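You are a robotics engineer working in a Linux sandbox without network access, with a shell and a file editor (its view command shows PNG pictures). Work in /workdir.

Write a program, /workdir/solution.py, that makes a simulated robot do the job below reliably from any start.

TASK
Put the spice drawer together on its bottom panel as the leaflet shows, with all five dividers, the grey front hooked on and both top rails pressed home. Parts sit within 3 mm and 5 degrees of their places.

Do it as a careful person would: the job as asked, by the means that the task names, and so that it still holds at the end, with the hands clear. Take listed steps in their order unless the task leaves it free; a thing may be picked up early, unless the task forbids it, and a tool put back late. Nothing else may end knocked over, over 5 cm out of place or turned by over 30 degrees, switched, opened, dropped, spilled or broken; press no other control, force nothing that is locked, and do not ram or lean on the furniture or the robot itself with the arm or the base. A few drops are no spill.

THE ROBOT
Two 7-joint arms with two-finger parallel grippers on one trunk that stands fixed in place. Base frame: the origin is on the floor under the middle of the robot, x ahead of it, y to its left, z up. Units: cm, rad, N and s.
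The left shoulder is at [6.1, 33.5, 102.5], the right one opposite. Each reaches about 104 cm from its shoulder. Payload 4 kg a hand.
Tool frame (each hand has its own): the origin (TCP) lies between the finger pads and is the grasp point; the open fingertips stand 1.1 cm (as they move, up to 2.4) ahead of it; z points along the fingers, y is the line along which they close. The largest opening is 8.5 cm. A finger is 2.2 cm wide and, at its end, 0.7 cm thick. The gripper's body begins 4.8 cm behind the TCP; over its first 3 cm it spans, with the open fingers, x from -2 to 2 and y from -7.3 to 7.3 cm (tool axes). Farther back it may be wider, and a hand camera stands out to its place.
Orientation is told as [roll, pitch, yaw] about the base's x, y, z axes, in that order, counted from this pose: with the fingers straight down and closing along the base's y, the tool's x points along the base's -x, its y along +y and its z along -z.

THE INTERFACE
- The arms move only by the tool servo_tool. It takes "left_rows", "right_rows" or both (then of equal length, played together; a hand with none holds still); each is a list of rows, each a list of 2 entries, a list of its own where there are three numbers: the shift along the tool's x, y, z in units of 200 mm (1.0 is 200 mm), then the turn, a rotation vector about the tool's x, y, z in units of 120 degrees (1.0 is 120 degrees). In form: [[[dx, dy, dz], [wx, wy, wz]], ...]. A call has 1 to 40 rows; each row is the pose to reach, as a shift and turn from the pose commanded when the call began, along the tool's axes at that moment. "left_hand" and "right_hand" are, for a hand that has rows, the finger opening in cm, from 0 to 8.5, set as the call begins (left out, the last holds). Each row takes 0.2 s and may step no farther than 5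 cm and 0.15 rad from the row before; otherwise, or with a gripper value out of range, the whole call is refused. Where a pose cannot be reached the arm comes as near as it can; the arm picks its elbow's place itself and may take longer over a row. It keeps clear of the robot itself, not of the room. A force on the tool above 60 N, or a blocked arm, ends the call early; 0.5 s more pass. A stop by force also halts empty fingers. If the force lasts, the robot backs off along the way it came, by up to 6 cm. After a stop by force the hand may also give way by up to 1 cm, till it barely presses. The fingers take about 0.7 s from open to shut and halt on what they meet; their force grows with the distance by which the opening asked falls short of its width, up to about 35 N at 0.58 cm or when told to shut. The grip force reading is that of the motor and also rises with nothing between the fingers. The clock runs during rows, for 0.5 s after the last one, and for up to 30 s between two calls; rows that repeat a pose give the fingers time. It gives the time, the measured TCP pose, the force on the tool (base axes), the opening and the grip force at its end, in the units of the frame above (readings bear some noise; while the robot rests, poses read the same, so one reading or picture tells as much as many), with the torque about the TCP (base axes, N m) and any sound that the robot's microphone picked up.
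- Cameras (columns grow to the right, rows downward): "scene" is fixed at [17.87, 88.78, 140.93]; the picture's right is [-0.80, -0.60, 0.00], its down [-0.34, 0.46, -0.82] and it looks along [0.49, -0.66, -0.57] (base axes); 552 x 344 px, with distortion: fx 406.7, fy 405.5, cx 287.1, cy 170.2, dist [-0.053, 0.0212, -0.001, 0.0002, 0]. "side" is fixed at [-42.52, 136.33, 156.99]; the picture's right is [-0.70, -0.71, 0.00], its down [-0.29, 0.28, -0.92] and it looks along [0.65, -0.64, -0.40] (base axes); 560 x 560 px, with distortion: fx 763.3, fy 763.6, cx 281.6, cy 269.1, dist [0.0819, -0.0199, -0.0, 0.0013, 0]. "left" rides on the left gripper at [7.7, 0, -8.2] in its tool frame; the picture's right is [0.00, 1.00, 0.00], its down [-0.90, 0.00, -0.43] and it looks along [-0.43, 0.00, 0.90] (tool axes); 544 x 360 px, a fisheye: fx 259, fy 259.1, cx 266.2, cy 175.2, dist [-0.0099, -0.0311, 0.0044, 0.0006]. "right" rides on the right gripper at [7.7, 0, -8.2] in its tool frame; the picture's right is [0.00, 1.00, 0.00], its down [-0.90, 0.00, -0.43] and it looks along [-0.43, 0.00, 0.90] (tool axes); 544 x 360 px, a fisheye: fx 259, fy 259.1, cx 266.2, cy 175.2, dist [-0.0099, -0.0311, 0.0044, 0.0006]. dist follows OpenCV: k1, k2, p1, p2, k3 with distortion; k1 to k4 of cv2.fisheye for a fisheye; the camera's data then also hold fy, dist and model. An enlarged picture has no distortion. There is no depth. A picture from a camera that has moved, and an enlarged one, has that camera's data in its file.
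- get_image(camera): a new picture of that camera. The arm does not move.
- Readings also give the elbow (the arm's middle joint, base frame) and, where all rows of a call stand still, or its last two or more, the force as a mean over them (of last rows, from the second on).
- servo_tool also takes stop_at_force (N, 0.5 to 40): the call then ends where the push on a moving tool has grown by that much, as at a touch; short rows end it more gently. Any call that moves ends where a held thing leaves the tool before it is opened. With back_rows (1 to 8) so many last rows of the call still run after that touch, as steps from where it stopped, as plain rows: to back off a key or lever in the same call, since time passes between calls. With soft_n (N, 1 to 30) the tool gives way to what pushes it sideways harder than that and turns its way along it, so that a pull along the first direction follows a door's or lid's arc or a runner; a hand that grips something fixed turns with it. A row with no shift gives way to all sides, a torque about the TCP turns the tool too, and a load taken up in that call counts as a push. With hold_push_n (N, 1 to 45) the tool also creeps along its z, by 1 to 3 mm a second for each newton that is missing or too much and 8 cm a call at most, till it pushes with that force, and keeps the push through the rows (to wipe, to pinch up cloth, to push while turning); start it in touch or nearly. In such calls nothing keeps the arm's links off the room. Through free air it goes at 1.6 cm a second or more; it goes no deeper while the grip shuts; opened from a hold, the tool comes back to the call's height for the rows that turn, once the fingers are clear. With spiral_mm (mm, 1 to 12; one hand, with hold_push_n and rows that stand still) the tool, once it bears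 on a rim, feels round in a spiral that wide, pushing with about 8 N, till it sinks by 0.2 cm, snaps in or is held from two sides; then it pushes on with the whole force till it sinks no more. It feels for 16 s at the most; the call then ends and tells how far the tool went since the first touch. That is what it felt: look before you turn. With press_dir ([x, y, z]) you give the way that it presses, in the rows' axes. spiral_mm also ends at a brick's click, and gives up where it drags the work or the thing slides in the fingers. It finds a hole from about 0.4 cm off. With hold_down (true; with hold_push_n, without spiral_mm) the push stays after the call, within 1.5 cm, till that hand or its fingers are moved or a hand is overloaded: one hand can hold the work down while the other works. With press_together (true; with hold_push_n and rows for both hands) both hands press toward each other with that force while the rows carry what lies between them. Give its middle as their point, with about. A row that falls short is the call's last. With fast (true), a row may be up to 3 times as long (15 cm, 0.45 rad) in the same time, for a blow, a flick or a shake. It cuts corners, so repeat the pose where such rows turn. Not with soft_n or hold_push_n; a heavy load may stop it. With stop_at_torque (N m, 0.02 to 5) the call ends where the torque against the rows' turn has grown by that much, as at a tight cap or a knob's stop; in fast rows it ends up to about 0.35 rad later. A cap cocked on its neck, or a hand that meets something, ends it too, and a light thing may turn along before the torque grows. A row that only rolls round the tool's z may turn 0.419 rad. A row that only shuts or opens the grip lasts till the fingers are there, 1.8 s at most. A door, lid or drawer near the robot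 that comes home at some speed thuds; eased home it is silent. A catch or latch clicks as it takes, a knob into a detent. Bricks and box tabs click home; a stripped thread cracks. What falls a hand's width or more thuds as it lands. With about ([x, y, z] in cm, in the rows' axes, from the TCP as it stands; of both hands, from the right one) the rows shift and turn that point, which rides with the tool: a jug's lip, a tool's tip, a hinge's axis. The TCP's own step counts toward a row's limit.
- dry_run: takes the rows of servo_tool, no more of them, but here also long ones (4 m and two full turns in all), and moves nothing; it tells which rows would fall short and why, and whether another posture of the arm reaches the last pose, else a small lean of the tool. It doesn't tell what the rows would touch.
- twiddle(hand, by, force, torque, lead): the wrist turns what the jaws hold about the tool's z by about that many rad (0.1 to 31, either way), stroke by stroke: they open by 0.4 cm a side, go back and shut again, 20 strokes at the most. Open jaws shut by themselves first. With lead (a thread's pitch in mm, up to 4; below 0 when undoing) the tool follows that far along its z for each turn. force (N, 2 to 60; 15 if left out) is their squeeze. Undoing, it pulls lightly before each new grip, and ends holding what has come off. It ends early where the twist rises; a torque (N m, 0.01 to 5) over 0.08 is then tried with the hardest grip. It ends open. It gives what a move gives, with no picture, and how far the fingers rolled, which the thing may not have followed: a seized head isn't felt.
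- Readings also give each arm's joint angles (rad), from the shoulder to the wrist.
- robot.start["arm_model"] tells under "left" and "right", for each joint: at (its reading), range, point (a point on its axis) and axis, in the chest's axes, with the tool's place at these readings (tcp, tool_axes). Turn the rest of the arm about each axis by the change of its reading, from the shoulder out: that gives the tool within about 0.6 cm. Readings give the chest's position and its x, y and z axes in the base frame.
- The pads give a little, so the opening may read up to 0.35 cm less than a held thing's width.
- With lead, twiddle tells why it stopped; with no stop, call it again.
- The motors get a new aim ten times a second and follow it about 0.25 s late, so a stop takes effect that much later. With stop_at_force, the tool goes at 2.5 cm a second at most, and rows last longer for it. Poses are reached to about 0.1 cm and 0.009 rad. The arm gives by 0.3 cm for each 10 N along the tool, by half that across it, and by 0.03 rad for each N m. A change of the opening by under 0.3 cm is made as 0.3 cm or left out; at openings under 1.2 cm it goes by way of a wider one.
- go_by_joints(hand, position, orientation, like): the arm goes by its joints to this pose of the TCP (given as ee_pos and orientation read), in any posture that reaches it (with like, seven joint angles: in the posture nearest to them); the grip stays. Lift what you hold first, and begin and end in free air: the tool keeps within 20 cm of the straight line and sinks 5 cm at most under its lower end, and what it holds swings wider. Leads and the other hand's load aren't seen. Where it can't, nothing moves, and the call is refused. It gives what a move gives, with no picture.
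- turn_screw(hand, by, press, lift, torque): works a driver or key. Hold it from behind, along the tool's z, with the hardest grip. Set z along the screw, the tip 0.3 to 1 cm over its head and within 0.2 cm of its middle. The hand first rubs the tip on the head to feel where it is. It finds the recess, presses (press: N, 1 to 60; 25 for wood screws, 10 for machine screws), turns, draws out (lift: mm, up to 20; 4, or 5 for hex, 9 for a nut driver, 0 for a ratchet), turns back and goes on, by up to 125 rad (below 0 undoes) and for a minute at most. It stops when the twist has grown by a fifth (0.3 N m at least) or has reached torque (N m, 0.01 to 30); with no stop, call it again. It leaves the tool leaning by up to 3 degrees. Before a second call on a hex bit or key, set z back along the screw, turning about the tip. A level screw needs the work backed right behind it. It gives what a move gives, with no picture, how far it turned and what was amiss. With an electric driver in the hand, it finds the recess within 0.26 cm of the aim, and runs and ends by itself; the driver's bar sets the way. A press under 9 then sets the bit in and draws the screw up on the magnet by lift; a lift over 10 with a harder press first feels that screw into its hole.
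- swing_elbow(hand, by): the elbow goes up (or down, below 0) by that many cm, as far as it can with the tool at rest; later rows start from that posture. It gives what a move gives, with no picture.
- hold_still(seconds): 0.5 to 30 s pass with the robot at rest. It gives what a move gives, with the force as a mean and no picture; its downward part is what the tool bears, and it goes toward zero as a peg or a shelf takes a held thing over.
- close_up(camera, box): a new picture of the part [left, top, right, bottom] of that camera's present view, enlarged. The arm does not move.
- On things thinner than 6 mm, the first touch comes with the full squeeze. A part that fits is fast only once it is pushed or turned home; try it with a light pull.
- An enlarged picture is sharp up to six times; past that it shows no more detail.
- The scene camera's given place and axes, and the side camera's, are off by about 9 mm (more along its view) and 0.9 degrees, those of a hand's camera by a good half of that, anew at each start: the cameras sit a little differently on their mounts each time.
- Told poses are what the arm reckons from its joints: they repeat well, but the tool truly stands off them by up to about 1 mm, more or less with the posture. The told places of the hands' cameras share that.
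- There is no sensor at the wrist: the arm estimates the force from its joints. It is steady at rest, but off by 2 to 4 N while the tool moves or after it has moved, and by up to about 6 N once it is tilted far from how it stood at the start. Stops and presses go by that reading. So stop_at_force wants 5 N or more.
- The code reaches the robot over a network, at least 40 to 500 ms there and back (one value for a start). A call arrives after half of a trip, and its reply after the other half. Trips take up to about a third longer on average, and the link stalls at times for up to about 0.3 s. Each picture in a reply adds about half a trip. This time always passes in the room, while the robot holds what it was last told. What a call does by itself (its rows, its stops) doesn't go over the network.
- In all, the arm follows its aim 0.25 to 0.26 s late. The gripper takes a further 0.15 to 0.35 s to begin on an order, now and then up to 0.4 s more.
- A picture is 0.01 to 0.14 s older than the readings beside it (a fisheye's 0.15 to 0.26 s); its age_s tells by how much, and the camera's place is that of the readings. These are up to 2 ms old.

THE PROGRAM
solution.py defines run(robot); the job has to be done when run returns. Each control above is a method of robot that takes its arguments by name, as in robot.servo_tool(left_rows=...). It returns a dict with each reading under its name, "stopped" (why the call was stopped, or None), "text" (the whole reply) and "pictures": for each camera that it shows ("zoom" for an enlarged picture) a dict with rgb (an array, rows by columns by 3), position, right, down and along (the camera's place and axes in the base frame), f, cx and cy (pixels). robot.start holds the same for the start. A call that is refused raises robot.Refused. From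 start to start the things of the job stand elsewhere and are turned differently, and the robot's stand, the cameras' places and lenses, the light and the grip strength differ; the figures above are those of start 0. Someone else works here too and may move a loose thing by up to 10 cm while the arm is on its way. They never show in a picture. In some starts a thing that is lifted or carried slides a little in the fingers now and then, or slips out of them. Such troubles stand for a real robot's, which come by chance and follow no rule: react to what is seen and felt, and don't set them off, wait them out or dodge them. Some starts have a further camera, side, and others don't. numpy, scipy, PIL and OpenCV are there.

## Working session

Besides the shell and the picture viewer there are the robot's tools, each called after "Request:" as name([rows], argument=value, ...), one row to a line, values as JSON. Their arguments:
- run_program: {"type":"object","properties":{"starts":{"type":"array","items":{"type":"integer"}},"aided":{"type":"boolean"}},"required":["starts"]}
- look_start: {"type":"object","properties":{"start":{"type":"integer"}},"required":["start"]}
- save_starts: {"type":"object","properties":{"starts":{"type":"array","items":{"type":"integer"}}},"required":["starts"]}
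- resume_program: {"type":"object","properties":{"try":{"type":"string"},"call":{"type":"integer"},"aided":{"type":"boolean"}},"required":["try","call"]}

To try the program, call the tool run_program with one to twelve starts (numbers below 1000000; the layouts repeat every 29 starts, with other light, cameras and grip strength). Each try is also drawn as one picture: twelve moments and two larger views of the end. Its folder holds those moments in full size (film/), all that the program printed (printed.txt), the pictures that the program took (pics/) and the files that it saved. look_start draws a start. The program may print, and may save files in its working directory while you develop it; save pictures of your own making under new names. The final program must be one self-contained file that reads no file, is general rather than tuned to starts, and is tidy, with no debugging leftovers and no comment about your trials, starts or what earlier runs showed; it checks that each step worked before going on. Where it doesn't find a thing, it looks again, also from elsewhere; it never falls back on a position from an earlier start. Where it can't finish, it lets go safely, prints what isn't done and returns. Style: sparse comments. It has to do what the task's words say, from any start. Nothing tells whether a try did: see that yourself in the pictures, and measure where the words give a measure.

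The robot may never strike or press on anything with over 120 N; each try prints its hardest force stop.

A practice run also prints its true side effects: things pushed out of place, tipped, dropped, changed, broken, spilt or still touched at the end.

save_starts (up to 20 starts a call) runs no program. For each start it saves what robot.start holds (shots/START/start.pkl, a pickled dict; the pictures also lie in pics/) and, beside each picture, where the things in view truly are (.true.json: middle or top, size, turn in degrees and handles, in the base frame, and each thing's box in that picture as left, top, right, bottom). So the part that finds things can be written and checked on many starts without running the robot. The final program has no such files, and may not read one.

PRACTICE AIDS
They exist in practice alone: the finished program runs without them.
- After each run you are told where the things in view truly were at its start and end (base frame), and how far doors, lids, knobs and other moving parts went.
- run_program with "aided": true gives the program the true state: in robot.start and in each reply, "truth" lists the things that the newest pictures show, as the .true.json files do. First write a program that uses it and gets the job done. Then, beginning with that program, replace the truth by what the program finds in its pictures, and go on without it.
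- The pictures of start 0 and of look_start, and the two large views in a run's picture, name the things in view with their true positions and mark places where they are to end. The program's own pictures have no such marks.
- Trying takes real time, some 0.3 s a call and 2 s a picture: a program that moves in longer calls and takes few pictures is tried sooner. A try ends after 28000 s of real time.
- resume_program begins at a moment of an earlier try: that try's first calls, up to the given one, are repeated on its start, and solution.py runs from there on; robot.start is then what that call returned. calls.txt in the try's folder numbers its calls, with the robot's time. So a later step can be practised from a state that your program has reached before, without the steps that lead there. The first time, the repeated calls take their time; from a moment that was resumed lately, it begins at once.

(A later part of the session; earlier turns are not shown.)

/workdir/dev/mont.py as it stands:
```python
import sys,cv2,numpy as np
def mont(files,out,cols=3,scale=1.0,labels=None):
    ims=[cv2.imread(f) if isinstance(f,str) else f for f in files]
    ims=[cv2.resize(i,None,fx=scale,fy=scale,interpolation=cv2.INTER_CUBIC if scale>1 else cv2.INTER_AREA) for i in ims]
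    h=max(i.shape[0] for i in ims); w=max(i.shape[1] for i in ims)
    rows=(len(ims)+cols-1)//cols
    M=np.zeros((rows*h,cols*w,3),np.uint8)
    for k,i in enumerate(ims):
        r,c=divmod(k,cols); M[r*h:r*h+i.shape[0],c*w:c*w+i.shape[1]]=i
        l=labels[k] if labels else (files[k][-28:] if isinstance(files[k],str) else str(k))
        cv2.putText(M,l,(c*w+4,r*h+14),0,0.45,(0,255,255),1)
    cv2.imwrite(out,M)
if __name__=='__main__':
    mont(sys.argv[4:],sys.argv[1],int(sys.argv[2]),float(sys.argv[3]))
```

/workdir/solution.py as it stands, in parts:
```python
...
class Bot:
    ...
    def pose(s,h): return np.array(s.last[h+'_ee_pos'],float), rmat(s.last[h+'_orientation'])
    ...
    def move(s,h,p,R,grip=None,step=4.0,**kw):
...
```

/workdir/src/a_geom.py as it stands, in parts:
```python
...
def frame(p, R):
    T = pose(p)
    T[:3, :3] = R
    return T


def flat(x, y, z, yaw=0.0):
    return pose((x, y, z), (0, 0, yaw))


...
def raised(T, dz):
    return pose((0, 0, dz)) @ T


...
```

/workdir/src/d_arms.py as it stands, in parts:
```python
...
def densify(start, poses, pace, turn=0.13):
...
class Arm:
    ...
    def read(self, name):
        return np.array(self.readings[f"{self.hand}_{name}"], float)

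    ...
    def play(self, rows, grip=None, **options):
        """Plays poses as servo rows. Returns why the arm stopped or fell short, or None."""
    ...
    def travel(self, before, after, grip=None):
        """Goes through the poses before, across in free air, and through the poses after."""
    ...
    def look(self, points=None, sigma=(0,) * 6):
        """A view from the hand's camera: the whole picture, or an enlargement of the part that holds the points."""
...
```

View /workdir/start0/pics/000_scene.png

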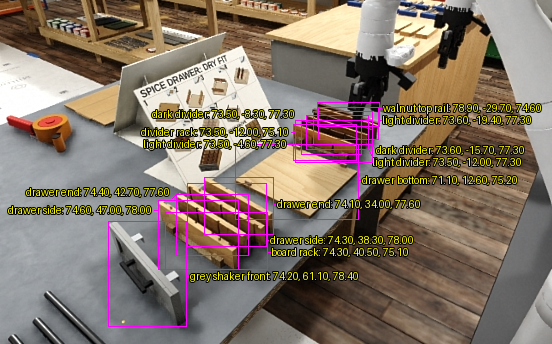

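```bash
cd /workdir; cat dev/summ.py; cat dev/base.py; cat shots/0/pics/000_scene.true.json | head -c 3500; ls shots/0/pics runs/009_start1 runs/009_start1/pics | head -80; tail -30 runs/009_start1/printed.txt
```

```text
import json,glob,pickle
for s in range(29):
    things={}
    for f in sorted(glob.glob(f'shots/{s}/pics/*.true.json')):
        for t in json.load(open(f))['things']:
            things[(t['name'],tuple(t['centre']))]=t
    d=pickle.load(open(f'shots/{s}/start.pkl','rb'))
    print('==',s,list(d['pictures']),d['left_ee_pos'],d['right_ee_pos'],d['chest position'], d['left_orientation'],d['right_orientation'])
    if s<6:
      for t in sorted(things.values(),key=lambda t:-t['centre'][1]):
        print('   ',t['name'],t['centre'],t['size'],t['yaw'],t['foot_top_z'])
    else:
      print('   ',' | '.join(f"{t['name'].split()[-2][:5]}{t['name'].split()[-1][:4]} {t['centre'][0]:.0f},{t['centre'][1]:.0f} {t['yaw']:.0f}" for t in sorted(things.values(),key=lambda t:-t['centre'][1]) if 'divider'!=t['name'].split()[-1] and t['name'] not in('drawer side','drawer end')), [ (t['size'],t['foot_top_z']) for t in things.values() if t['name']=='drawer bottom'])
import numpy as np, cv2, pickle, math
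from scipy.spatial.transform import Rotation as Rot
R0=np.diag([-1.,1.,-1.])
def rmat(rpy): return Rot.from_euler('xyz',rpy).as_matrix()@R0
def down(yaw=0,pitch=0,roll=0): return Rot.from_euler('z',yaw).as_matrix()@Rot.from_euler('xy',[roll,pitch]).as_matrix()@R0
class Bot:
    def __init__(s,robot):
        s.r=robot; s.last=robot.start; s.n=0
        s.cmd={h:s.pose(h) for h in('left','right')}
    def pose(s,h): return np.array(s.last[h+'_ee_pos'],float), rmat(s.last[h+'_orientation'])
    def rows(s,h,p,R,step=4.0,astep=0.14):
        p0,Ra=s.cmd[h]; d=Ra.T@(np.array(p,float)-p0); w=Rot.from_matrix(Ra.T@R).as_rotvec()
        n=max(1,int(math.ceil(max(np.linalg.norm(d)/step,np.linalg.norm(w)/astep))))
        return [[list(map(float,d*k/n/20)),list(map(float,w*k/n/(2*np.pi/3)))] for k in range(1,n+1)]
    def move(s,h,p,R,grip=None,step=4.0,**kw):
        rows=s.rows(h,p,R,step)
        a={h+'_rows':rows}
        if grip is not None: a[h+'_hand']=grip
        s.last=s.r.servo_tool(**a,**kw)
        s.cmd[h]=(np.array(p,float),R) if not s.last['stopped'] else s.pose(h)
        q,Rq=s.pose(h)
        print('move',h,np.round(p,2),'->',q,'err',np.round(np.linalg.norm(q-p),2),round(Rot.from_matrix(Rq.T@R).magnitude(),3),s.last['stopped'],s.last[h+'_ft_force'],s.last[h+'_grip_width'],list(s.last['pictures']))
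        return s.last

class Kin:
    def __init__(s,m,chest):
        s.q0=np.array(m['at']); s.lim=np.array(m['range']); s.pt=np.array(m['point'])+chest
        s.ax=np.array(m['axis']); s.ax/=np.linalg.norm(s.ax,axis=1)[:,None]
        s.tcp=np.array(m['tcp'])+chest; s.R=Rot.from_matrix(np.array(m['tool_axes']).T).as_matrix()
        s.K=np.array([[[0,-a[2],a[1]],[a[2],0,-a[0]],[-a[1],a[0],0]] for a in s.ax]); s.K2=s.K@s.K
    def fk(s,q):
        d=q-s.q0; Rs=np.eye(3)+np.sin(d)[:,None,None]*s.K+(1-np.cos(d))[:,None,None]*s.K2
        R=np.eye(3); t=np.zeros(3); P=np.empty((7,3)); A=np.empty((7,3))
        for i in range(7):
            P[i]=R@s.pt[i]+t; A[i]=R@s.ax[i]
            R=R@Rs[i]; t=P[i]-R@s.pt[i]
        return R@s.tcp+t,R@s.R,P,A
    def ik(s,p,R,q,margin=0.12,it=60,pref=None):
        q=np.array(q,float); lo=s.lim[:,0]+margin; hi=s.lim[:,1]-margin
        for k in range(it):
            pp,RR,P,A=s.fk(q)
            e=np.r_[(p-pp)/30,cv2.Rodrigues(R@RR.T)[0].ravel()]
            J=np.r_[np.cross(A,pp-P).T/30,A.T]
            Ji=J.T@np.linalg.inv(J@J.T+1e-3*np.eye(6))
            dq=Ji@e
            if pref is not None and k<it-15: dq+=0.3*(np.eye(7)-Ji@J)@(pref-q)
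            elif np.linalg.norm(e)<1e-4: break
            q=np.clip(q+dq*min(1,0.5/(np.abs(dq).max()+1e-9)),lo,hi)
        return q,np.linalg.norm(e)
def look_pose(cam,target,up):
    # tool pose that puts the hand camera at cam, looking at target; "up" is the picture's up
    a=np.array(target,float)-cam; a/=np.linalg.norm(a)
    d=-np.array(up,float); d-=a*(a@d); d/=np.linalg.norm(d); r=np.cross(d,a)
    C=np.array([[0,1,0],[-0.902,0,-0.431],[-0.431,0,0.902]]).T
    R=Rot.from_matrix(np.array([r,d,a]).T@np.linalg.inv(C)).as_matrix()
    return np.array(cam,float)-R@[7.7,0,-8.2],R
def gik(K,p,R,qnow=None):
    best=None
    sgn=-K.fk(np.zeros(7))[3][0][2]
    d=p-K.pt[0]; a=-sgn*math.atan2(d[1],d[0])
    for j5 in (0,1.2,-1.2):
      for j6 in (1.0,-0.6):
        for j7 in (-2,0,2):
            pref=np.array([a,0.8,0,1.3,j5,j6,j7])
            q,e=K.ik(p,R,pref,it=30)
            if e>2e-3: continue
            el=K.fk(q)[2][3][2]
            c=-el/10+0.3*abs(q[4])+0.1*abs(q[6])+(0.1*np.abs(q-qnow).sum() if qnow is not None else 0)
            if best is None or c<best[0]: best=(c,q)
    return None if best is None else best[1]
def to_rpy(R): return [float(v) for v in Rot.from_matrix(R@R0).as_euler('xyz')]
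def fish_proj(pic,P):
    Pc=(np.atleast_2d(P)-pic['position'])@np.array([pic['right'],pic['down'],pic['along']]).T
    r=np.hypot(Pc[:,0],Pc[:,1]); th=np.arctan2(r,Pc[:,2]); k=pic['dist']
    td=th*(1+k[0]*th**2+k[1]*th**4+k[2]*th**6+k[3]*th**8); s=td/np.maximum(r,1e-9)
    return np.c_[pic['cx']+pic['f']*s*Pc[:,0],pic['cy']+pic['fy']*s*Pc[:,1]]
class Bot2(Bot):
    def __init__(s,robot):
        super().__init__(robot)
        s.K={h:Kin(robot.start['arm_model'][h],np.array(robot.start['chest position'])) for h in ('left','right')}
        s.log=[]
    def q(s,h): return np.array(s.last[h+'_joint angles'])
    def jump(s,h,p,R):
        q=gik(s.K[h],np.array(p,float),R,s.q(h))
        if q is None: print('no ik',p); return False
        try: s.last=s.r.go_by_joints(hand=h,position=[float(v) for v in p],orientation=to_rpy(R),like=[float(v) for v in q])
        except s.r.Refused as e: print('refused',e); return False
        s.cmd[h]=(np.array(p,float),R); a,Ra=s.pose(h)
        print('jump',h,np.round(p,1),np.round(a-p,2),np.round(q,2),s.q(h),s.last['stopped'],s.last['t'])
        return True
    def snap(s,h,name,pts=(),half=40):
        r=s.r.get_image(camera=h); pic=r['pictures'][h]
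        s.log.append((name,h,s.pose(h),pic,r.get('truth')))
        for i,P in enumerate(pts):
            u,v=fish_proj(pic,P)[0]; hf=half
            u=min(max(u,hf),544-hf); v=min(max(v,hf),360-hf)
            z=s.r.close_up(camera=h,box=[int(u-hf),int(v-hf),int(u+hf),int(v+hf)])['pictures']['zoom']
            s.log.append((f'{name}_{i}',h,s.pose(h),z,None))
            cv2.imwrite(f'{name}_{i}.png',z['rgb'][:,:,::-1])
        cv2.imwrite(f'{name}.png',pic['rgb'][:,:,::-1])
        pickle.dump(s.log,open('log.pkl','wb'))
{"time_s": 0.0, "things": [{"name": "drawer bottom", "centre": [71.1, 12.6, 75.2], "size": [24.0, 25.0, 2.4], "yaw": -91.0, "tilt": 0, "foot_top_z": [74.0, 76.4], "box": [235, 144, 358, 219]}, {"name": "drawer side", "centre": [74.6, 47.0, 78.0], "size": [1.3, 25.0, 6.4], "yaw": -93.0, "tilt": 0, "foot_top_z": [74.8, 81.2], "box": [158, 200, 238, 269]}, {"name": "drawer end", "centre": [74.4, 42.7, 77.6], "size": [1.2, 22.1, 5.6], "yaw": 87.0, "tilt": 0, "foot_top_z": [74.8, 80.4], "box": [176, 194, 248, 255]}, {"name": "dark divider", "centre": [73.5, -8.3, 77.3], "size": [0.6, 21.3, 5.0], "yaw": -89.0, "tilt": 0, "foot_top_z": [74.8, 79.8], "box": [301, 120, 361, 154]}, {"name": "drawer side", "centre": [74.3, 38.3, 78.0], "size": [1.3, 25.0, 6.4], "yaw": 87.0, "tilt": 0, "foot_top_z": [74.8, 81.2], "box": [187, 183, 266, 246]}, {"name": "drawer end", "centre": [74.1, 34.0, 77.6], "size": [1.2, 22.1, 5.6], "yaw": -93.0, "tilt": 0, "foot_top_z": [74.8, 80.4], "box": [204, 177, 273, 234]}, {"name": "dark divider", "centre": [73.6, -15.7, 77.3], "size": [0.6, 21.3, 5.0], "yaw": -89.0, "tilt": 0, "foot_top_z": [74.8, 79.8], "box": [313, 111, 372, 144]}, {"name": "light divider", "centre": [73.5, -4.6, 77.3], "size": [0.6, 22.1, 5.0], "yaw": -89.0, "tilt":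 0, "foot_top_z": [74.8, 79.8], "box": [293, 124, 356, 160]}, {"name": "light divider", "centre": [73.5, -12.0, 77.3], "size": [0.6, 22.1, 5.0], "yaw": -89.0, "tilt": 0, "foot_top_z": [74.8, 79.8], "box": [306, 115, 368, 149]}, {"name": "light divider", "centre": [73.6, -19.4, 77.3], "size": [0.6, 22.1, 5.0], "yaw": -89.0, "tilt": 0, "foot_top_z": [74.8, 79.8], "box": [318, 107, 378, 139]}, {"name": "grey shaker front", "centre": [74.2, 61.1, 78.4], "size": [6.5, 25.7, 8.8], "yaw": -100.0, "tilt": 0, "foot_top_z": [74.0, 82.8], "box": [108, 221, 186, 326]}, {"name": "walnut top rail", "centre": [77.9, -24.5, 74.6], "size": [1.3, 25.0, 1.3], "yaw": -92.0, "tilt": 0, "foot_top_z": [74.0, 75.3]}, {"name": "walnut top rail", "centre": [78.9, -29.7, 74.6], "size": [1.3, 25.0, 1.3], "yaw": -92.0, "tilt": 0, "foot_top_z": [74.0, 75.3], "box": [317, 102, 379, 126]}, {"name": "divider rack", "centre": [73.5, -12.0, 75.1], "size": [18.4, 18.9, 2.2], "yaw": -89.0, "tilt": 0, "foot_top_z": [74.0, 76.2], "box": [295, 120, 372, 162]}, {"name": "board rack", "centre": [74.3, 40.5, 75.1], "size": [16.7, 18.9, 2.2], "yaw": -93.0, "tilt": 0, "foot_top_z": [74.0, 76.2], "box": [165, 212, 267, 269]}]}runs/009_start1:
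brd0.png
brd0_0.png
brd0_1.png
brd1.png
brd1_0.png
brd1_1.png
brd2.png
brd2_0.png
brd2_1.png
brd3.png
brd3_0.png
brd3_1.png
calls.txt
div0.png
div0_0.png
div0_1.png
div1.png
div1_0.png
div1_1.png
div2.png
div2_0.png
div2_1.png
film
film.png
fro0.png
fro0_0.png
fro0_1.png
fro1.png
fro1_0.png
fro1_1.png
fro3.png
fro3_0.png
fro3_1.png
log.pkl
pan0.png
pan0_0.png
pan0_1.png
pan0_2.png
pan0_3.png
pan1.png
pan1_0.png
pan1_1.png
pan1_2.png
pan1_3.png
pan2.png
pan2_0.png
pan2_1.png
pan2_2.png
pan2_3.png
pan3.png
pan3_0.png
pan3_1.png
pan3_2.png
pan3_3.png
pan4.png
pan4_0.png
pan4_1.png
pan4_2.png
pan4_3.png
pics
printed.txt
rail0.png
rail0_0.png
rail0_1.png
rail1.png
rail1_0.png
rail1_1.png
rdiv0.png
rdiv0_0.png
rdiv0_1.png
rdiv1.png
rdiv1_0.png
rdiv1_1.png
rdiv2.png
rdiv2_0.png
rdiv2_1.png
rpan0.png
rpan0_0.png
rpan0_1.png
jump left [59.2 -6.3 97. ] [-0.04 -0.05  0.01] [ 0.89  0.71  0.28  1.14  0.05  1.03 -0.72] [ 0.881  0.71   0.269  1.145  0.065  1.021 -0.73 ] None 170.3
move left [59.15 -6.3  94.59] -> [59.08 -6.27 94.62] err 0.08 0.004 None [1.3, -1.2, -0.9] 8.52 []
move left [59.15 -6.3  97.  ] -> [59.13 -6.27 96.96] err 0.06 0.004 None [0.3, -1.6, -0.5] 8.52 []
jump left [51.  -6.3 97. ] [-0.06  0.02  0.03] [ 1.22  0.56  0.17  1.82  1.31  0.74 -2.12] [ 1.218  0.564  0.171  1.819  1.304  0.744 -2.107] None 179.6
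move left [50.96 -6.3  89.06] -> [50.94 -6.27 89.07] err 0.04 0.007 None [0.9, -3.1, 1.2] 8.52 []
move left [50.96 -6.3  97.  ] -> [50.97 -6.26 97.07] err 0.08 0.007 None [0.5, -2.8, -0.2] 8.52 []
jump left [62.2  5.9 97. ] [ 0.03 -0.01 -0.03] [ 0.19  0.68  0.19  1.5   2.01 -1.1  -1.17] [ 0.18   0.679  0.171  1.501  2.014 -1.086 -1.169] None 190.3
move left [62.24  5.93 90.19] -> [62.22  6.01 90.2 ] err 0.08 0.006 None [2.8, -2.8, -0.7] 8.52 []
move left [ 62.24   5.93 105.  ] -> [ 62.22   5.94 105.03] err 0.04 0.004 None [3.1, -3.3, -0.9] 8.52 []
jump left [ 45  50 105] [0.   0.01 0.01] [-0.39  0.29  0.03  1.51 -0.01  1.35  0.42] [-0.36   0.281  0.073  1.511 -0.019  1.344  0.435] None 203.7
jump right [59.2 -6.3 97. ] [ 0.03 -0.01 -0.02] [ 0.68  0.53  0.18  1.47  0.12  0.84 -0.6 ] [ 0.672  0.532  0.18   1.463  0.119  0.846 -0.597] None 215.7
move right [59.15 -6.3  94.59] -> [59.18 -6.36 94.67] err 0.1 0.002 None [1.1, -1.1, -0.3] 8.52 []
move right [59.15 -6.3  97.  ] -> [59.15 -6.35 96.99] err 0.05 0.003 None [1.4, 0.5, 0.6] 8.52 []
jump right [59.  -8.3 97. ] [0.01 0.04 0.  ] [ 0.29  0.54 -0.26  1.45  0.22  0.9   2.88] [ 0.269  0.541 -0.293  1.445  0.241  0.904  2.862] None 230.8
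move right [58.95 -8.28 94.41] -> [58.9  -8.31 94.43] err 0.07 0.006 None [-0.2, -0.2, -0.2] 8.52 []
move right [58.95 -8.28 97.  ] -> [59.   -8.25 97.08] err 0.1 0.006 None [0.5, 0.9, -0.3] 8.52 []
jump right [ 62.2 -18.5  97. ] [-0.01  0.02  0.  ] [-0.32  0.71 -0.27  1.47 -0.78  1.08  1.93] [-0.326  0.714 -0.283  1.463 -0.775  1.079  1.925] None 238.9
move right [ 62.24 -18.53  90.19] -> [ 62.25 -18.52  90.25] err 0.07 0.005 None [0.4, 0.1, -0.7] 8.52 []
move right [ 62.24 -18.53  97.  ] -> [ 62.21 -18.51  97.02] err 0.04 0.004 None [0.3, -0.1, 0.2] 8.52 []
jump right [ 55.8 -23.   97. ] [-0.06 -0.01 -0.01] [ 0.33  0.32  0.11  1.8   0.08  0.67 -0.29] [ 0.354  0.319  0.143  1.806  0.047  0.668 -0.255] None 250.8
move right [ 55.75 -23.    91.59] -> [ 55.8  -23.    91.64] err 0.07 0.006 None [0.6, 0.2, -0.5] 8.52 []
move right [ 55.75 -23.    97.  ] -> [ 55.66 -23.01  97.08] err 0.12 0.006 None [-1.1, 0.7, 0.7] 8.52 []
jump right [ 56.4 -35.6  97. ] [ 0.06  0.01 -0.01] [-0.67  0.66 -0.17  1.63 -0.88  1.24  2.21] [-0.684  0.663 -0.197  1.632 -0.867  1.218  2.208] None 263.8
move right [ 56.4  -35.63  86.06] -> [ 56.4  -35.65  86.07] err 0.03 0.002 None [-0.7, 1.0, -0.6] 8.52 []
move right [ 56.4  -35.63  97.  ] -> [ 56.34 -35.62  97.06] err 0.09 0.005 None [0.7, 0.9, 0.1] 8.52 []
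jump right [51.3  4.2 97. ] [-0.07  0.01 -0.03] [ 0.42  0.49 -0.13  2.26  0.42 -0.72 -0.11] [ 0.403  0.492 -0.164  2.257  0.387 -0.707 -0.082] None 277.5
move right [51.28  4.2  88.51] -> [51.25  4.26 88.52] err 0.07 0.004 None [0.1, 0.0, -0.3] 8.52 []
move right [51.28  4.2  97.  ] -> [51.25  4.13 96.98] err 0.08 0.005 None [0.2, 0.1, -0.8] 8.52 []
jump right [59.3  6.2 97. ] [-0.02  0.   -0.04] [-0.01  0.71 -0.68  1.55 -0.24  0.44  1.  ] [-0.017  0.716 -0.689  1.55  -0.223  0.443  0.988] None 286.7
move right [59.32  6.19 94.57] -> [59.26  6.19 94.65] err 0.1 0.004 None [-0.9, 0.3, -0.7] 8.52 []
```

```bash
cd /workdir; python3 dev/mont.py view/m.png 3 1 runs/009_start1/pan0.png runs/009_start1/brd0.png runs/009_start1/div0.png runs/009_start1/fro0.png runs/009_start1/rail0.png runs/009_start1/pan2.png; python3 dev/summ.py | cut -c1-330 | grep -v "^    d\|^    l" | head -90
```

```text
== 0 ['scene', 'right', 'left', 'side'] [53.25, 10.86, 98.96] [47.45, -26.39, 102.37] [-0.01, -0.0, 102.48] [0.0, 0.0, 0.0] [0.0, 0.0, 0.002]
    grey shaker front [74.2, 61.1, 78.4] [6.5, 25.7, 8.8] -100.0 [74.0, 82.8]
    board rack [74.3, 40.5, 75.1] [16.7, 18.9, 2.2] -93.0 [74.0, 76.2]
    walnut top rail [77.9, -24.5, 74.6] [1.3, 25.0, 1.3] -92.0 [74.0, 75.3]
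    walnut top rail [78.9, -29.7, 74.6] [1.3, 25.0, 1.3] -92.0 [74.0, 75.3]
== 1 ['scene', 'right', 'left', 'side'] [52.56, 13.95, 102.37] [48.91, -23.73, 99.04] [0.0, 0.02, 102.48] [-0.002, 0.0, 0.002] [0.0, -0.002, 0.0]
    grey shaker front [63.3, 63.8, 78.4] [6.5, 25.7, 8.8] 93.0 [74.0, 82.8]
    board rack [61.9, 46.6, 75.1] [16.7, 18.9, 2.2] -87.0 [74.0, 76.2]
    walnut top rail [60.5, -18.9, 74.6] [1.3, 25.0, 1.3] -88.0 [74.0, 75.3]
    walnut top rail [62.4, -28.2, 74.6] [1.3, 25.0, 1.3] -116.0 [74.0, 75.3]
    maple clamping caul [65.2, -63.3, 90.4] [16.0, 5.0, 1.9] 89.0 [89.4, 91.3]
== 2 ['scene', 'right', 'left', 'side'] [44.36, 11.76, 107.3] [48.9, -34.86, 101.73] [-0.01, 0.01, 102.47] [0.0, 0.0, -0.002] [0.0, -0.002, 0.0]
    grey shaker front [65.1, 50.8, 78.4] [6.5, 25.7, 8.8] -82.0 [74.0, 82.8]
    board rack [64.0, 35.0, 75.1] [16.7, 18.9, 2.2] -94.0 [74.0, 76.2]
    walnut top rail [66.2, -28.3, 74.6] [1.3, 25.0, 1.3] -88.0 [74.0, 75.3]
    walnut top rail [67.2, -34.4, 74.6] [1.3, 25.0, 1.3] 93.0 [74.0, 75.3]
    maple clamping caul [65.2, -73.3, 90.4] [16.0, 5.0, 1.9] 89.0 [89.4, 91.3]
== 3 ['scene', 'right', 'left', 'side'] [50.25, 20.65, 104.27] [50.12, -21.05, 98.7] [0.0, -0.01, 102.48] [0.0, 0.0, -0.002] [0.002, -0.002, -0.002]
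    grey shaker front [82.2, 74.0, 78.4] [6.5, 25.7, 8.8] -73.0 [74.0, 82.8]
    walnut top rail [77.6, -14.4, 74.6] [1.3, 25.0, 1.3] -94.0 [74.0, 75.3]
    walnut top rail [73.5, -19.9, 74.6] [1.3, 25.0, 1.3] -85.0 [74.0, 75.3]
    maple clamping caul [70.2, -58.3, 90.4] [16.0, 5.0, 1.9] 89.0 [89.4, 91.3]
== 4 ['scene', 'right', 'left', 'side'] [44.65, 11.0, 107.86] [48.26, -25.01, 107.35] [0.02, -0.01, 102.48] [0.0, 0.0, 0.0] [0.0, -0.001, -0.002]
    grey shaker front [67.3, 65.3, 78.4] [6.5, 25.7, 8.8] -71.0 [74.0, 82.8]
    walnut top rail [57.5, -25.8, 74.6] [1.3, 25.0, 1.3] -90.0 [74.0, 75.3]
    walnut top rail [68.9, -30.3, 74.6] [1.3, 25.0, 1.3] 93.0 [74.0, 75.3]
== 5 ['scene', 'right', 'left', 'side'] [50.7, 19.57, 102.39] [48.57, -24.38, 100.77] [0.01, 0.0, 102.47] [0.0, 0.0, 0.0] [0.0, 0.0, -0.002]
    grey shaker front [70.2, 59.1, 78.4] [6.5, 25.7, 8.8] -94.0 [74.0, 82.8]
    board rack [65.4, 40.8, 75.1] [16.7, 18.9, 2.2] -93.0 [74.0, 76.2]
    walnut top rail [68.9, -24.0, 74.6] [1.3, 25.0, 1.3] -93.0 [74.0, 75.3]
    walnut top rail [60.8, -31.3, 74.6] [1.3, 25.0, 1.3] -96.0 [74.0, 75.3]
== 6 ['scene', 'right', 'left', 'side'] [43.04, 16.22, 106.46] [46.37, -28.39, 104.54] [0.0, 0.0, 102.49] [0.004, -0.002, 0.0] [0.0, -0.002, -0.002]
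    shakefron 86,56 -84 | drawebott 66,14 -100 | dividrack 67,-13 -90 | toprail 73,-25 -87 | toprail 65,-30 -89 [([24.0, 25.0, 2.4], [74.0, 76.4])]
== 7 ['scene', 'right', 'left', 'side'] [49.21, 23.18, 105.96] [49.01, -23.51, 103.98] [-0.03, 0.01, 102.47] [0.0, -0.002, 0.001] [0.0, -0.002, -0.002]
    shakefron 63,75 -82 | boardrack 63,51 -98 | drawebott 63,23 -91 | dividrack 61,-1 -95 | toprail 70,-16 -86 | toprail 61,-21 -83 | clampcaul 65,-58 89 [([24.0, 25.0, 2.4], [74.0, 76.4])]
== 8 ['scene', 'right', 'left', 'side'] [50.5, 20.05, 103.33] [50.21, -20.85, 103.26] [-0.0, 0.01, 102.48] [0.0, 0.0, 0.0] [0.0, -0.001, -0.004]
    shakefron 62,68 -99 | boardrack 60,45 -88 | drawebott 59,17 171 | draweleaf 86,11 -91 | dividrack 63,-9 -96 | toprail 61,-24 94 | toprail 67,-30 -90 [([24.0, 25.0, 2.4], [74.0, 76.4])]
== 9 ['scene', 'right', 'left', 'side'] [53.51, 32.73, 98.56] [43.46, -14.87, 107.97] [0.01, 0.0, 102.47] [0.0, 0.0, 0.0] [0.0, 0.002, 0.002]
    shakefron 67,75 -90 | boardrack 63,55 -66 | drawebott 60,27 -170 | draweleaf 94,23 -86 | dividrack 62,1 -92 | toprail 61,-15 -87 | toprail 66,-24 -73 [([24.0, 25.0, 2.4], [74.0, 76.4])]
== 10 ['scene', 'right', 'left', 'side'] [51.46, 17.44, 100.71] [48.74, -24.23, 100.36] [0.0, 0.01, 102.5] [0.0, -0.002, 0.0] [-0.002, -0.002, 0.004]
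    shakefron 76,61 -68 | boardrack 71,40 -92 | drawebott 68,14 -8 | dividrack 66,-11 -89 | toprail 70,-27 -78 | toprail 72,-34 90 [([24.0, 25.0, 2.4], [74.0, 76.4])]
== 11 ['scene', 'right', 'left', 'side'] [52.95, 11.73, 100.05] [47.51, -26.39, 100.83] [-0.01, -0.0, 102.49] [0.002, 0.0, 0.003] [0.0, 0.0, 0.0]
    shakefron 74,63 -81 | boardrack 70,42 -91 | drawebott 73,15 11 | dividrack 73,-12 -94 | toprail 74,-24 -90 | toprail 70,-33 116 [([24.0, 25.0, 2.4], [74.0, 76.4])]
== 12 ['scene', 'right', 'left', 'side'] [49.49, 22.38, 103.49] [48.21, -25.14, 107.23] [-0.0, -0.01, 102.48] [0.004, -0.003, -0.001] [0.0, 0.0, 0.0]
    shakefron 84,58 -98 | boardrack 69,40 -96 | drawebott 68,17 -87 | dividrack 67,-8 -81 | toprail 63,-22 -89 | toprail 78,-32 -84 [([24.0, 25.0, 2.4], [74.0, 76.4])]
== 13 ['scene', 'right', 'left', 'side'] [49.51, 22.39, 104.83] [54.29, -31.49, 99.2] [0.01, -0.01, 102.47] [0.0, 0.0, -0.002] [0.0, -0.002, -0.001]
    shakefron 64,64 113 | drawebott 72,19 0 | dividrack 73,-6 -90 | toprail 71,-18 -88 | toprail 72,-26 77 | clampcaul 70,-63 89 | clampcaul 77,-64 89 [([24.0, 25.0, 2.4], [74.0, 76.4])]
== 14 ['scene', 'right', 'left', 'side'] [43.66, 14.54, 104.61] [54.05, -31.77, 99.34] [-0.01, -0.0, 102.46] [0.001, 0.0, 0.0] [0.0, 0.0, 0.0]
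    shakefron 59,58 -78 | boardrack 58,39 -100 | drawebott 66,15 -89 | dividrack 69,-11 -81 | toprail 62,-24 -92 | toprail 60,-32 -94 | clampcaul 65,-68 89 [([24.0, 25.0, 2.4], [74.0, 76.4])]
== 15 ['scene', 'right', 'left', 'side'] [51.4, 17.62, 104.3] [57.01, -35.25, 97.73] [-0.01, 0.02, 102.47] [0.0, 0.0, 0.0] [-0.002, 0.0, 0.0]
    shakefron 77,63 -71 | boardrack 66,39 -86 | drawebott 68,13 -87 | dividrack 70,-11 -94 | toprail 70,-24 -89 | toprail 68,-31 -107 | clampcaul 70,-68 89 [([24.0, 25.0, 2.4], [74.0, 76.4])]
== 16 ['scene', 'right', 'left', 'side'] [51.29, 17.93, 97.87] [48.51, -24.37, 102.49] [-0.01, 0.01, 102.49] [0.0, 0.0, 0.0] [0.002, -0.002, 0.002]
    shakefron 73,73 69 | boardrack 70,51 -88 | drawebott 67,22 -90 | dividrack 65,-3 -88 | toprail 72,-16 90 | toprail 70,-21 -94 | clampcaul 70,-58 89 [([24.0, 25.0, 2.4], [74.0, 76.4])]
== 17 ['scene', 'right', 'left', 'side'] [51.48, 17.43, 102.89] [52.6, -35.69, 100.0] [0.0, 0.01, 102.47] [0.0, 0.0, 0.0] [0.0, -0.002, 0.0]
    shakefron 73,68 96 | drawebott 66,15 -88 | dividrack 64,-10 -91 | toprail 63,-23 -94 | toprail 63,-30 -86 | clampcaul 65,-68 89 | clampcaul 72,-69 89 [([24.0, 25.0, 2.4], [74.0, 76.4])]
== 18 ['scene', 'right', 'left', 'side'] [29.99, 58.24, 107.93] [52.15, -15.23, 98.56] [-0.0, 0.01, 102.47] [0.0, 0.0, 0.0] [0.0, 0.0, 0.0]
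    shakefron 71,71 -107 | drawebott 71,25 -85 | dividrack 68,0 -91 | toprail 68,-14 -82 | toprail 74,-23 -111 [([24.0, 25.0, 2.4], [74.0, 76.4])]
== 19 ['scene', 'right', 'left', 'side'] [49.86, 21.66, 102.16] [42.64, -17.17, 106.69] [0.01, -0.01, 102.48] [0.0, -0.004, -0.002] [0.0, 0.0, 0.0]
    shakefron 75,68 -87 | boardrack 68,52 -84 | drawebott 67,23 -88 | dividrack 72,-2 -87 | toprail 74,-17 -93 | toprail 73,-24 104 [([24.0, 25.0, 2.4], [74.0, 76.4])]
== 20 ['scene', 'right', 'left', 'side'] [52.8, 12.83, 101.4] [45.02, -30.55, 104.87] [-0.0, -0.0, 102.47] [0.0, 0.0, 0.0] [-0.002, -0.002, -0.002]
    shakefron 58,53 -90 | boardrack 58,33 -90 | drawebott 59,8 -90 | draweleaf 87,3 -85 | dividrack 59,-16 -92 | toprail 53,-28 -90 | toprail 70,-36 85 [([24.0, 25.0, 2.4], [74.0, 76.4])]
== 21 ['scene', 'right', 'left', 'side'] [52.23, 15.09, 101.06] [45.42, -29.81, 103.81] [0.01, 0.0, 102.46] [0.0, 0.0, 0.0] [0.0, 0.0, -0.002]
    shakefron 65,64 -78 | boardrack 61,40 -90 | drawebott 55,14 95 | draweleaf 88,12 -90 | dividrack 56,-10 -91 | toprail 59,-23 -90 | toprail 69,-31 -97 [([24.0, 25.0, 2.4], [74.0, 76.4])]
== 22 ['scene', 'right', 'left', 'side'] [51.5, 17.27, 102.7] [47.35, -26.56, 101.01] [-0.0, 0.01, 102.48] [0.0, 0.002, 0.0] [0.0, 0.0, 0.002]
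    shakefron 66,61 69 | boardrack 60,42 -90 | drawebott 61,18 -91 | dividrack 66,-6 -93 | toprail 63,-20 -93 | toprail 77,-27 92 | clampcaul 65,-63 89 [([24.0, 25.0, 2.4], [74.0, 76.4])]
== 23 ['scene', 'right', 'left', 'side'] [48.21, 33.47, 99.35] [44.66, -10.95, 106.57] [0.01, -0.03, 102.48] [0.0, -0.002, 0.002] [0.0, 0.0, 0.0]
    shakefron 69,80 72 | boardrack 68,60 -100 | drawebott 70,34 -82 | dividrack 70,4 -92 | toprail 73,-11 -96 | toprail 71,-18 84 [([24.0, 25.0, 2.4], [74.0, 76.4])]
== 24 ['scene', 'right', 'left', 'side'] [51.07, 18.56, 100.75] [46.38, -28.39, 107.68] [0.01, 0.0, 102.49] [-0.002, 0.0, 0.0] [0.0, 0.0, -0.002]
    shakefron 85,60 -98 | boardrack 77,40 -92 | drawebott 74,15 102 | dividrack 71,-11 -91 | toprail 77,-24 -84 | toprail 68,-33 -107 [([24.0, 25.0, 2.4], [74.0, 76.4])]
== 25 ['scene', 'right', 'left', 'side'] [45.08, 9.11, 103.51] [47.77, -25.85, 99.37] [-0.01, 0.01, 102.49] [-0.002, -0.002, 0.0] [0.002, -0.002, 0.0]
    shakefron 69,54 64 | boardrack 68,34 -88 | drawebott 68,10 -86 | dividrack 71,-18 -92 | toprail 70,-31 84 | toprail 73,-39 78 [([24.0, 25.0, 2.4], [74.0, 76.4])]
== 26 ['scene', 'right', 'left', 'side'] [54.22, 31.51, 99.82] [45.15, -8.72, 104.11] [-0.01, 0.0, 102.49] [0.0, 0.0, 0.0] [0.0, 0.0, 0.0]
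    shakefron 66,78 112 | boardrack 54,54 -98 | drawebott 58,30 -98 | draweleaf 86,26 -82 | dividrack 56,4 -98 | toprail 67,-10 -91 | toprail 59,-16 76 [([24.0, 25.0, 2.4], [74.0, 76.4])]
== 27 ['scene', 'right', 'left', 'side'] [51.43, 17.62, 99.76] [51.32, -17.89, 99.23] [0.01, -0.01, 102.46] [0.0, 0.0, 0.0] [0.0, 0.0, 0.0]
    shakefron 93,59 -87 | boardrack 72,44 -89 | drawebott 68,21 91 | dividrack 69,-4 -86 | toprail 72,-19 -85 | toprail 76,-25 96 [([24.0, 25.0, 2.4], [74.0, 76.4])]
== 28 ['scene', 'right', 'left', 'side'] [52.92, 33.59, 97.86] [45.19, -8.39, 104.7] [0.01, -0.01, 102.47] [0.001, 0.002, 0.0] [0.002, 0.0, 0.0]
    shakefron 79,78 87 | boardrack 69,57 -85 | drawebott 69,32 -104 | dividrack 64,5 -93 | toprail 70,-8 -90 | toprail 63,-16 -108 [([24.0, 25.0, 2.4], [74.0, 76.4])]
```

View /workdir/view/m.png

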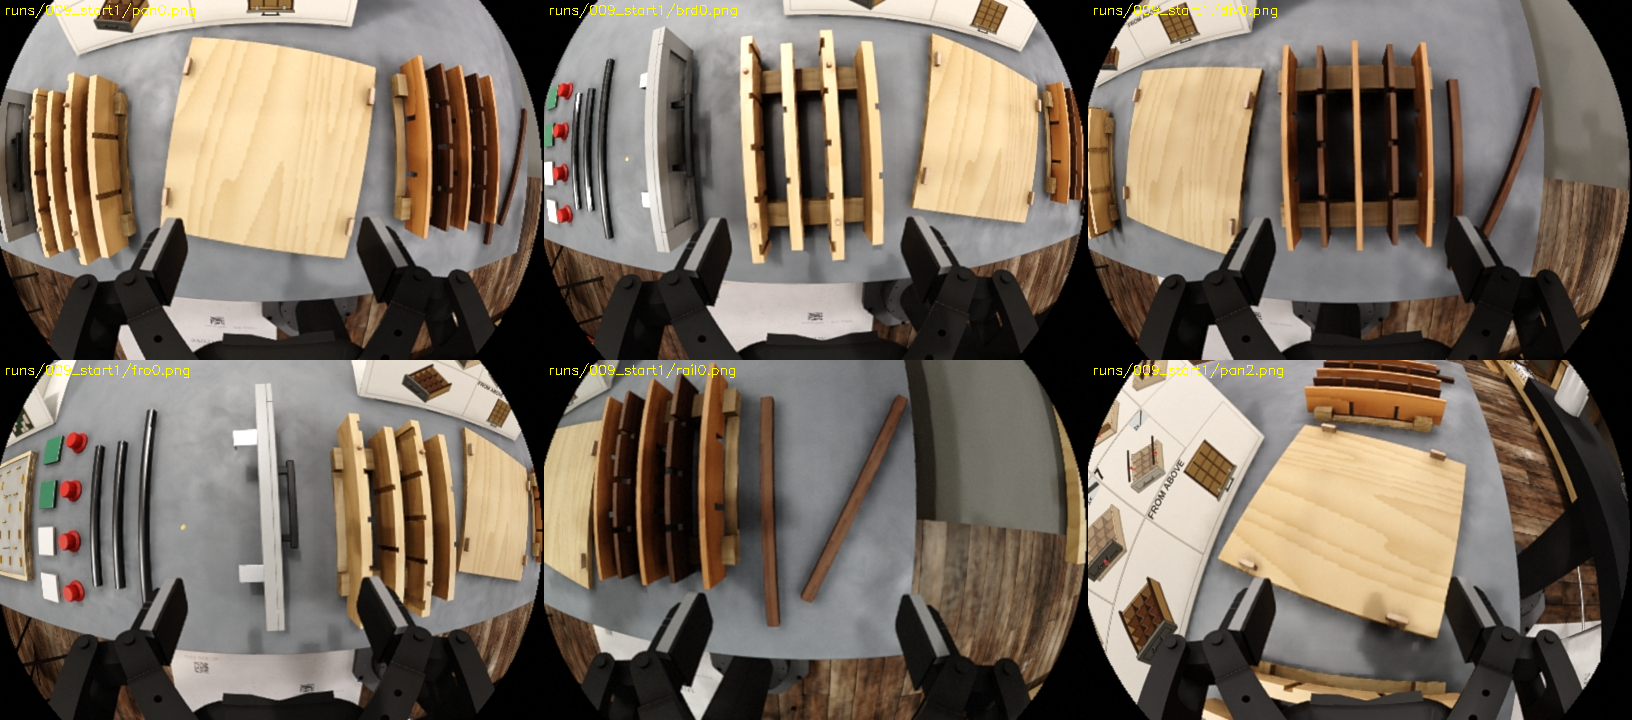

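```bash
cd /workdir; cat > dev/build.sh <<'EOF'
#!/bin/bash
# usage: build.sh extra files...
cd /workdir
cat src/[a-z]_*.py "$@" > solution.py
python3 -c "import ast;ast.parse(open('solution.py').read())" && wc -l solution.py
EOF
chmod +x dev/build.sh
cat > dev/aid.py <<'EOF'


import pickle
np.set_printoptions(precision=3, suppress=True, linewidth=200)
KIND={'drawer bottom':'panel','drawer side':'side','drawer end':'end','dark divider':'dark','light divider':'light','walnut top rail':'rail','grey shaker front':'front'}
def true_pose(t):
    k=KIND[t['name']]; yaw=math.radians(t['yaw'])+(math.pi/2 if k!='front' else -math.pi/2)
    T=flat(t['centre'][0],t['centre'][1],t['foot_top_z'][0],yaw)
    if k in ('side','end'): T=T@flat(0,0,0,math.pi)
    if k=='front': T=T@flat(0,-0.2,0)
    return k,T
def true_parts(reply):
    tr=reply.get('truth') or []
    if isinstance(tr,dict): tr=tr.get('things',[])
    return [true_pose(t) for t in tr if t['name'] in KIND]
EOF
cat > dev/x1.py <<'EOF'

def hand_pose(p, heading, tilt):
    c, s = math.cos(tilt), math.sin(tilt)
    return flat(*p, heading) @ frame((0, 0, 0), np.array([[c, 0, s], [0, -1, 0], [s, 0, -c]]))

def run(robot):
    readings=dict(robot.start)
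    L,R=Arm(robot,'left',readings),Arm(robot,'right',readings); L.other,R.other=R,L
    print(type(robot.start['truth']))
    parts=true_parts(robot.start)
    P=[T for k,T in parts if k=='panel'][0]
    print(P)
    c=P[:3,3]
    H=hand_pose(c+[-4,0,12],0,0.45)
    L.travel([], [H])
    print(L.T,L.q)
    v=L.look(); cv2.imwrite('a.png',v.rgb[:,:,::-1])
    H=hand_pose(c+[0,0,1.2+3],0,0.0)
    L.go(H)
    print(L.move(raised(H,-3),stop_at_force=6,pace=0.5), L.T[:3,3], L.read('ft_force'))
    why=L.play([L.aim]*4+densify(L.aim,[pose((-7,0,0))@L.aim],0.7),hold_push_n=12)
    print(why,L.T[:3,3],L.read('ft_force'),readings['text'])
    L.go(raised(L.T,6))
    L.go(hand_pose(c+[-11,0,12],0,0.45))
    r=robot.get_image(camera='left'); cv2.imwrite('b.png',r['pictures']['left']['rgb'][:,:,::-1])
    print([t for t in r['truth'] if t['name']=='drawer bottom'])
    print(r['text'])
EOF
dev/build.sh dev/aid.py dev/x1.py
```

```text
646 solution.py
```

Request:
run_program(starts=[0], aided=true)

```text
start 0: the program ran to its end; ended at 20 s after 12 calls; force stops 0; side effects: none; picture: runs/010_start0/film.png
truly, at the start (base frame, cm): drawer bottom middle [71.1, 12.6, 75.2], turned -91.0 degrees; drawer side middle [74.6, 47.0, 78.0], turned -93.0 degrees; drawer end middle [74.4, 42.7, 77.6], turned 87.0 degrees; dark divider middle [73.5, -8.3, 77.3], turned -89.0 degrees; drawer side middle [74.3, 38.3, 78.0], turned 87.0 degrees; drawer end middle [74.1, 34.0, 77.6], turned -93.0 degrees; dark divider middle [73.6, -15.7, 77.3], turned -89.0 degrees; light divider middle [73.5, -4.6, 77.3], turned -89.0 degrees; light divider middle [73.5, -12.0, 77.3], turned -89.0 degrees; light divider middle [73.6, -19.4, 77.3], turned -89.0 degrees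; grey shaker front middle [74.2, 61.1, 78.4], turned -100.0 degrees; walnut top rail middle [77.9, -24.5, 74.6], turned -92.0 degrees; walnut top rail middle [78.9, -29.7, 74.6], turned -92.0 degrees; divider rack middle [73.5, -12.0, 75.1], turned -89.0 degrees; board rack middle [74.3, 40.5, 75.1], turned -93.0 degrees
truly, at the end (base frame, cm): drawer bottom middle [65.0, 12.3, 75.2], turned -90.0 degrees; drawer side middle [74.6, 47.0, 78.0], turned -93.0 degrees; drawer end middle [74.4, 42.7, 77.6], turned 87.0 degrees; dark divider middle [73.5, -8.3, 77.3], turned -89.0 degrees; drawer side middle [74.3, 38.3, 78.0], turned 87.0 degrees; drawer end middle [74.1, 34.0, 77.6], turned -93.0 degrees; dark divider middle [73.6, -15.7, 77.3], turned -89.0 degrees; light divider middle [73.5, -4.6, 77.3], turned -89.0 degrees; light divider middle [73.5, -12.0, 77.3], turned -89.0 degrees; light divider middle [73.6, -19.4, 77.3], turned -89.0 degrees; grey shaker front middle [74.2, 61.1, 78.4], turned -100.0 degrees; walnut top rail middle [77.9, -24.5, 74.6], turned -92.0 degrees; walnut top rail middle [78.9, -29.7, 74.6], turned -92.0 degrees; divider rack middle [73.5, -12.0, 75.1], turned -89.0 degrees; board rack middle [74.3, 40.5, 75.1], turned -93.0 degrees; drawer leaflet middle [99.7, 14.9, 87.3], turned -88.0 degrees
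<class 'list'>
[[ 1.     0.017  0.    71.1  ]
 [-0.017  1.     0.    12.6  ]
 [ 0.     0.     1.    74.   ]
 [ 0.     0.     0.     1.   ]]
[[ 0.9   -0.001  0.437 67.13 ]
 [-0.001 -1.     0.001 12.59 ]
 [ 0.437 -0.002 -0.9   86.01 ]
 [ 0.     0.     0.     1.   ]] [ 0.689  0.754  0.48   1.564 -0.333  0.475 -0.129]
[ WARN:0@7.018] global loadsave.cpp:1063 imwrite_ Unsupported depth image for selected encoder is fallbacked to CV_8U.
stopped in row 6 (left hand): the force on the tool changed by as much as was asked; the commanded pose now lies on the row's line, as far along as the tool got [71.05 12.61 76.27] [0.1 0.4 1.7]
None [64.45 12.56 76.22] [ 1.9 -0.6 12.6] t: 16.8
left_ee_pos: [64.45, 12.56, 76.22]
left_orientation: [0.01, 0.008, 3.141]
left_ft_force: [1.9, -0.6, 12.6]
left_torque: [0.19, 0.26, 0.01]
left_grip_width: 8.6
left_gripper_force: 1.7
left_joint angles: [0.492, 1.023, 0.346, 1.169, -0.361, 0.995, -0.106]
left_elbow: [38.01, 16.49, 124.19]
right_ee_pos: [47.43, -26.39, 102.38]
right_orientation: [0.002, 0.0, 0.002]
right_ft_force: [-0.5, -0.5, -1.7]
right_torque: [0.08, -0.17, -0.03]
right_grip_width: 8.52
right_gripper_force: 0.1
right_joint angles: [-0.639, 0.665, -1.398, 1.56, 0.656, 1.473, 2.354]
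right_elbow: [25.79, -49.01, 136.01]
left joints allow a turn about the tool's z of: [3.84, -3.316]
chest position: [-0.03, -0.0, 102.48]
chest axes: [[1.0, 0.0, 0.0002], [0.0, 1.0, 0.0], [-0.0002, 0.0, 1.0]]
[{'name': 'drawer bottom', 'centre': [65.0, 12.3, 75.2], 'size': [24.0, 25.0, 2.4], 'yaw': -90.0, 'tilt': 0, 'foot_top_z': [74.0, 76.4]}]
taken
```

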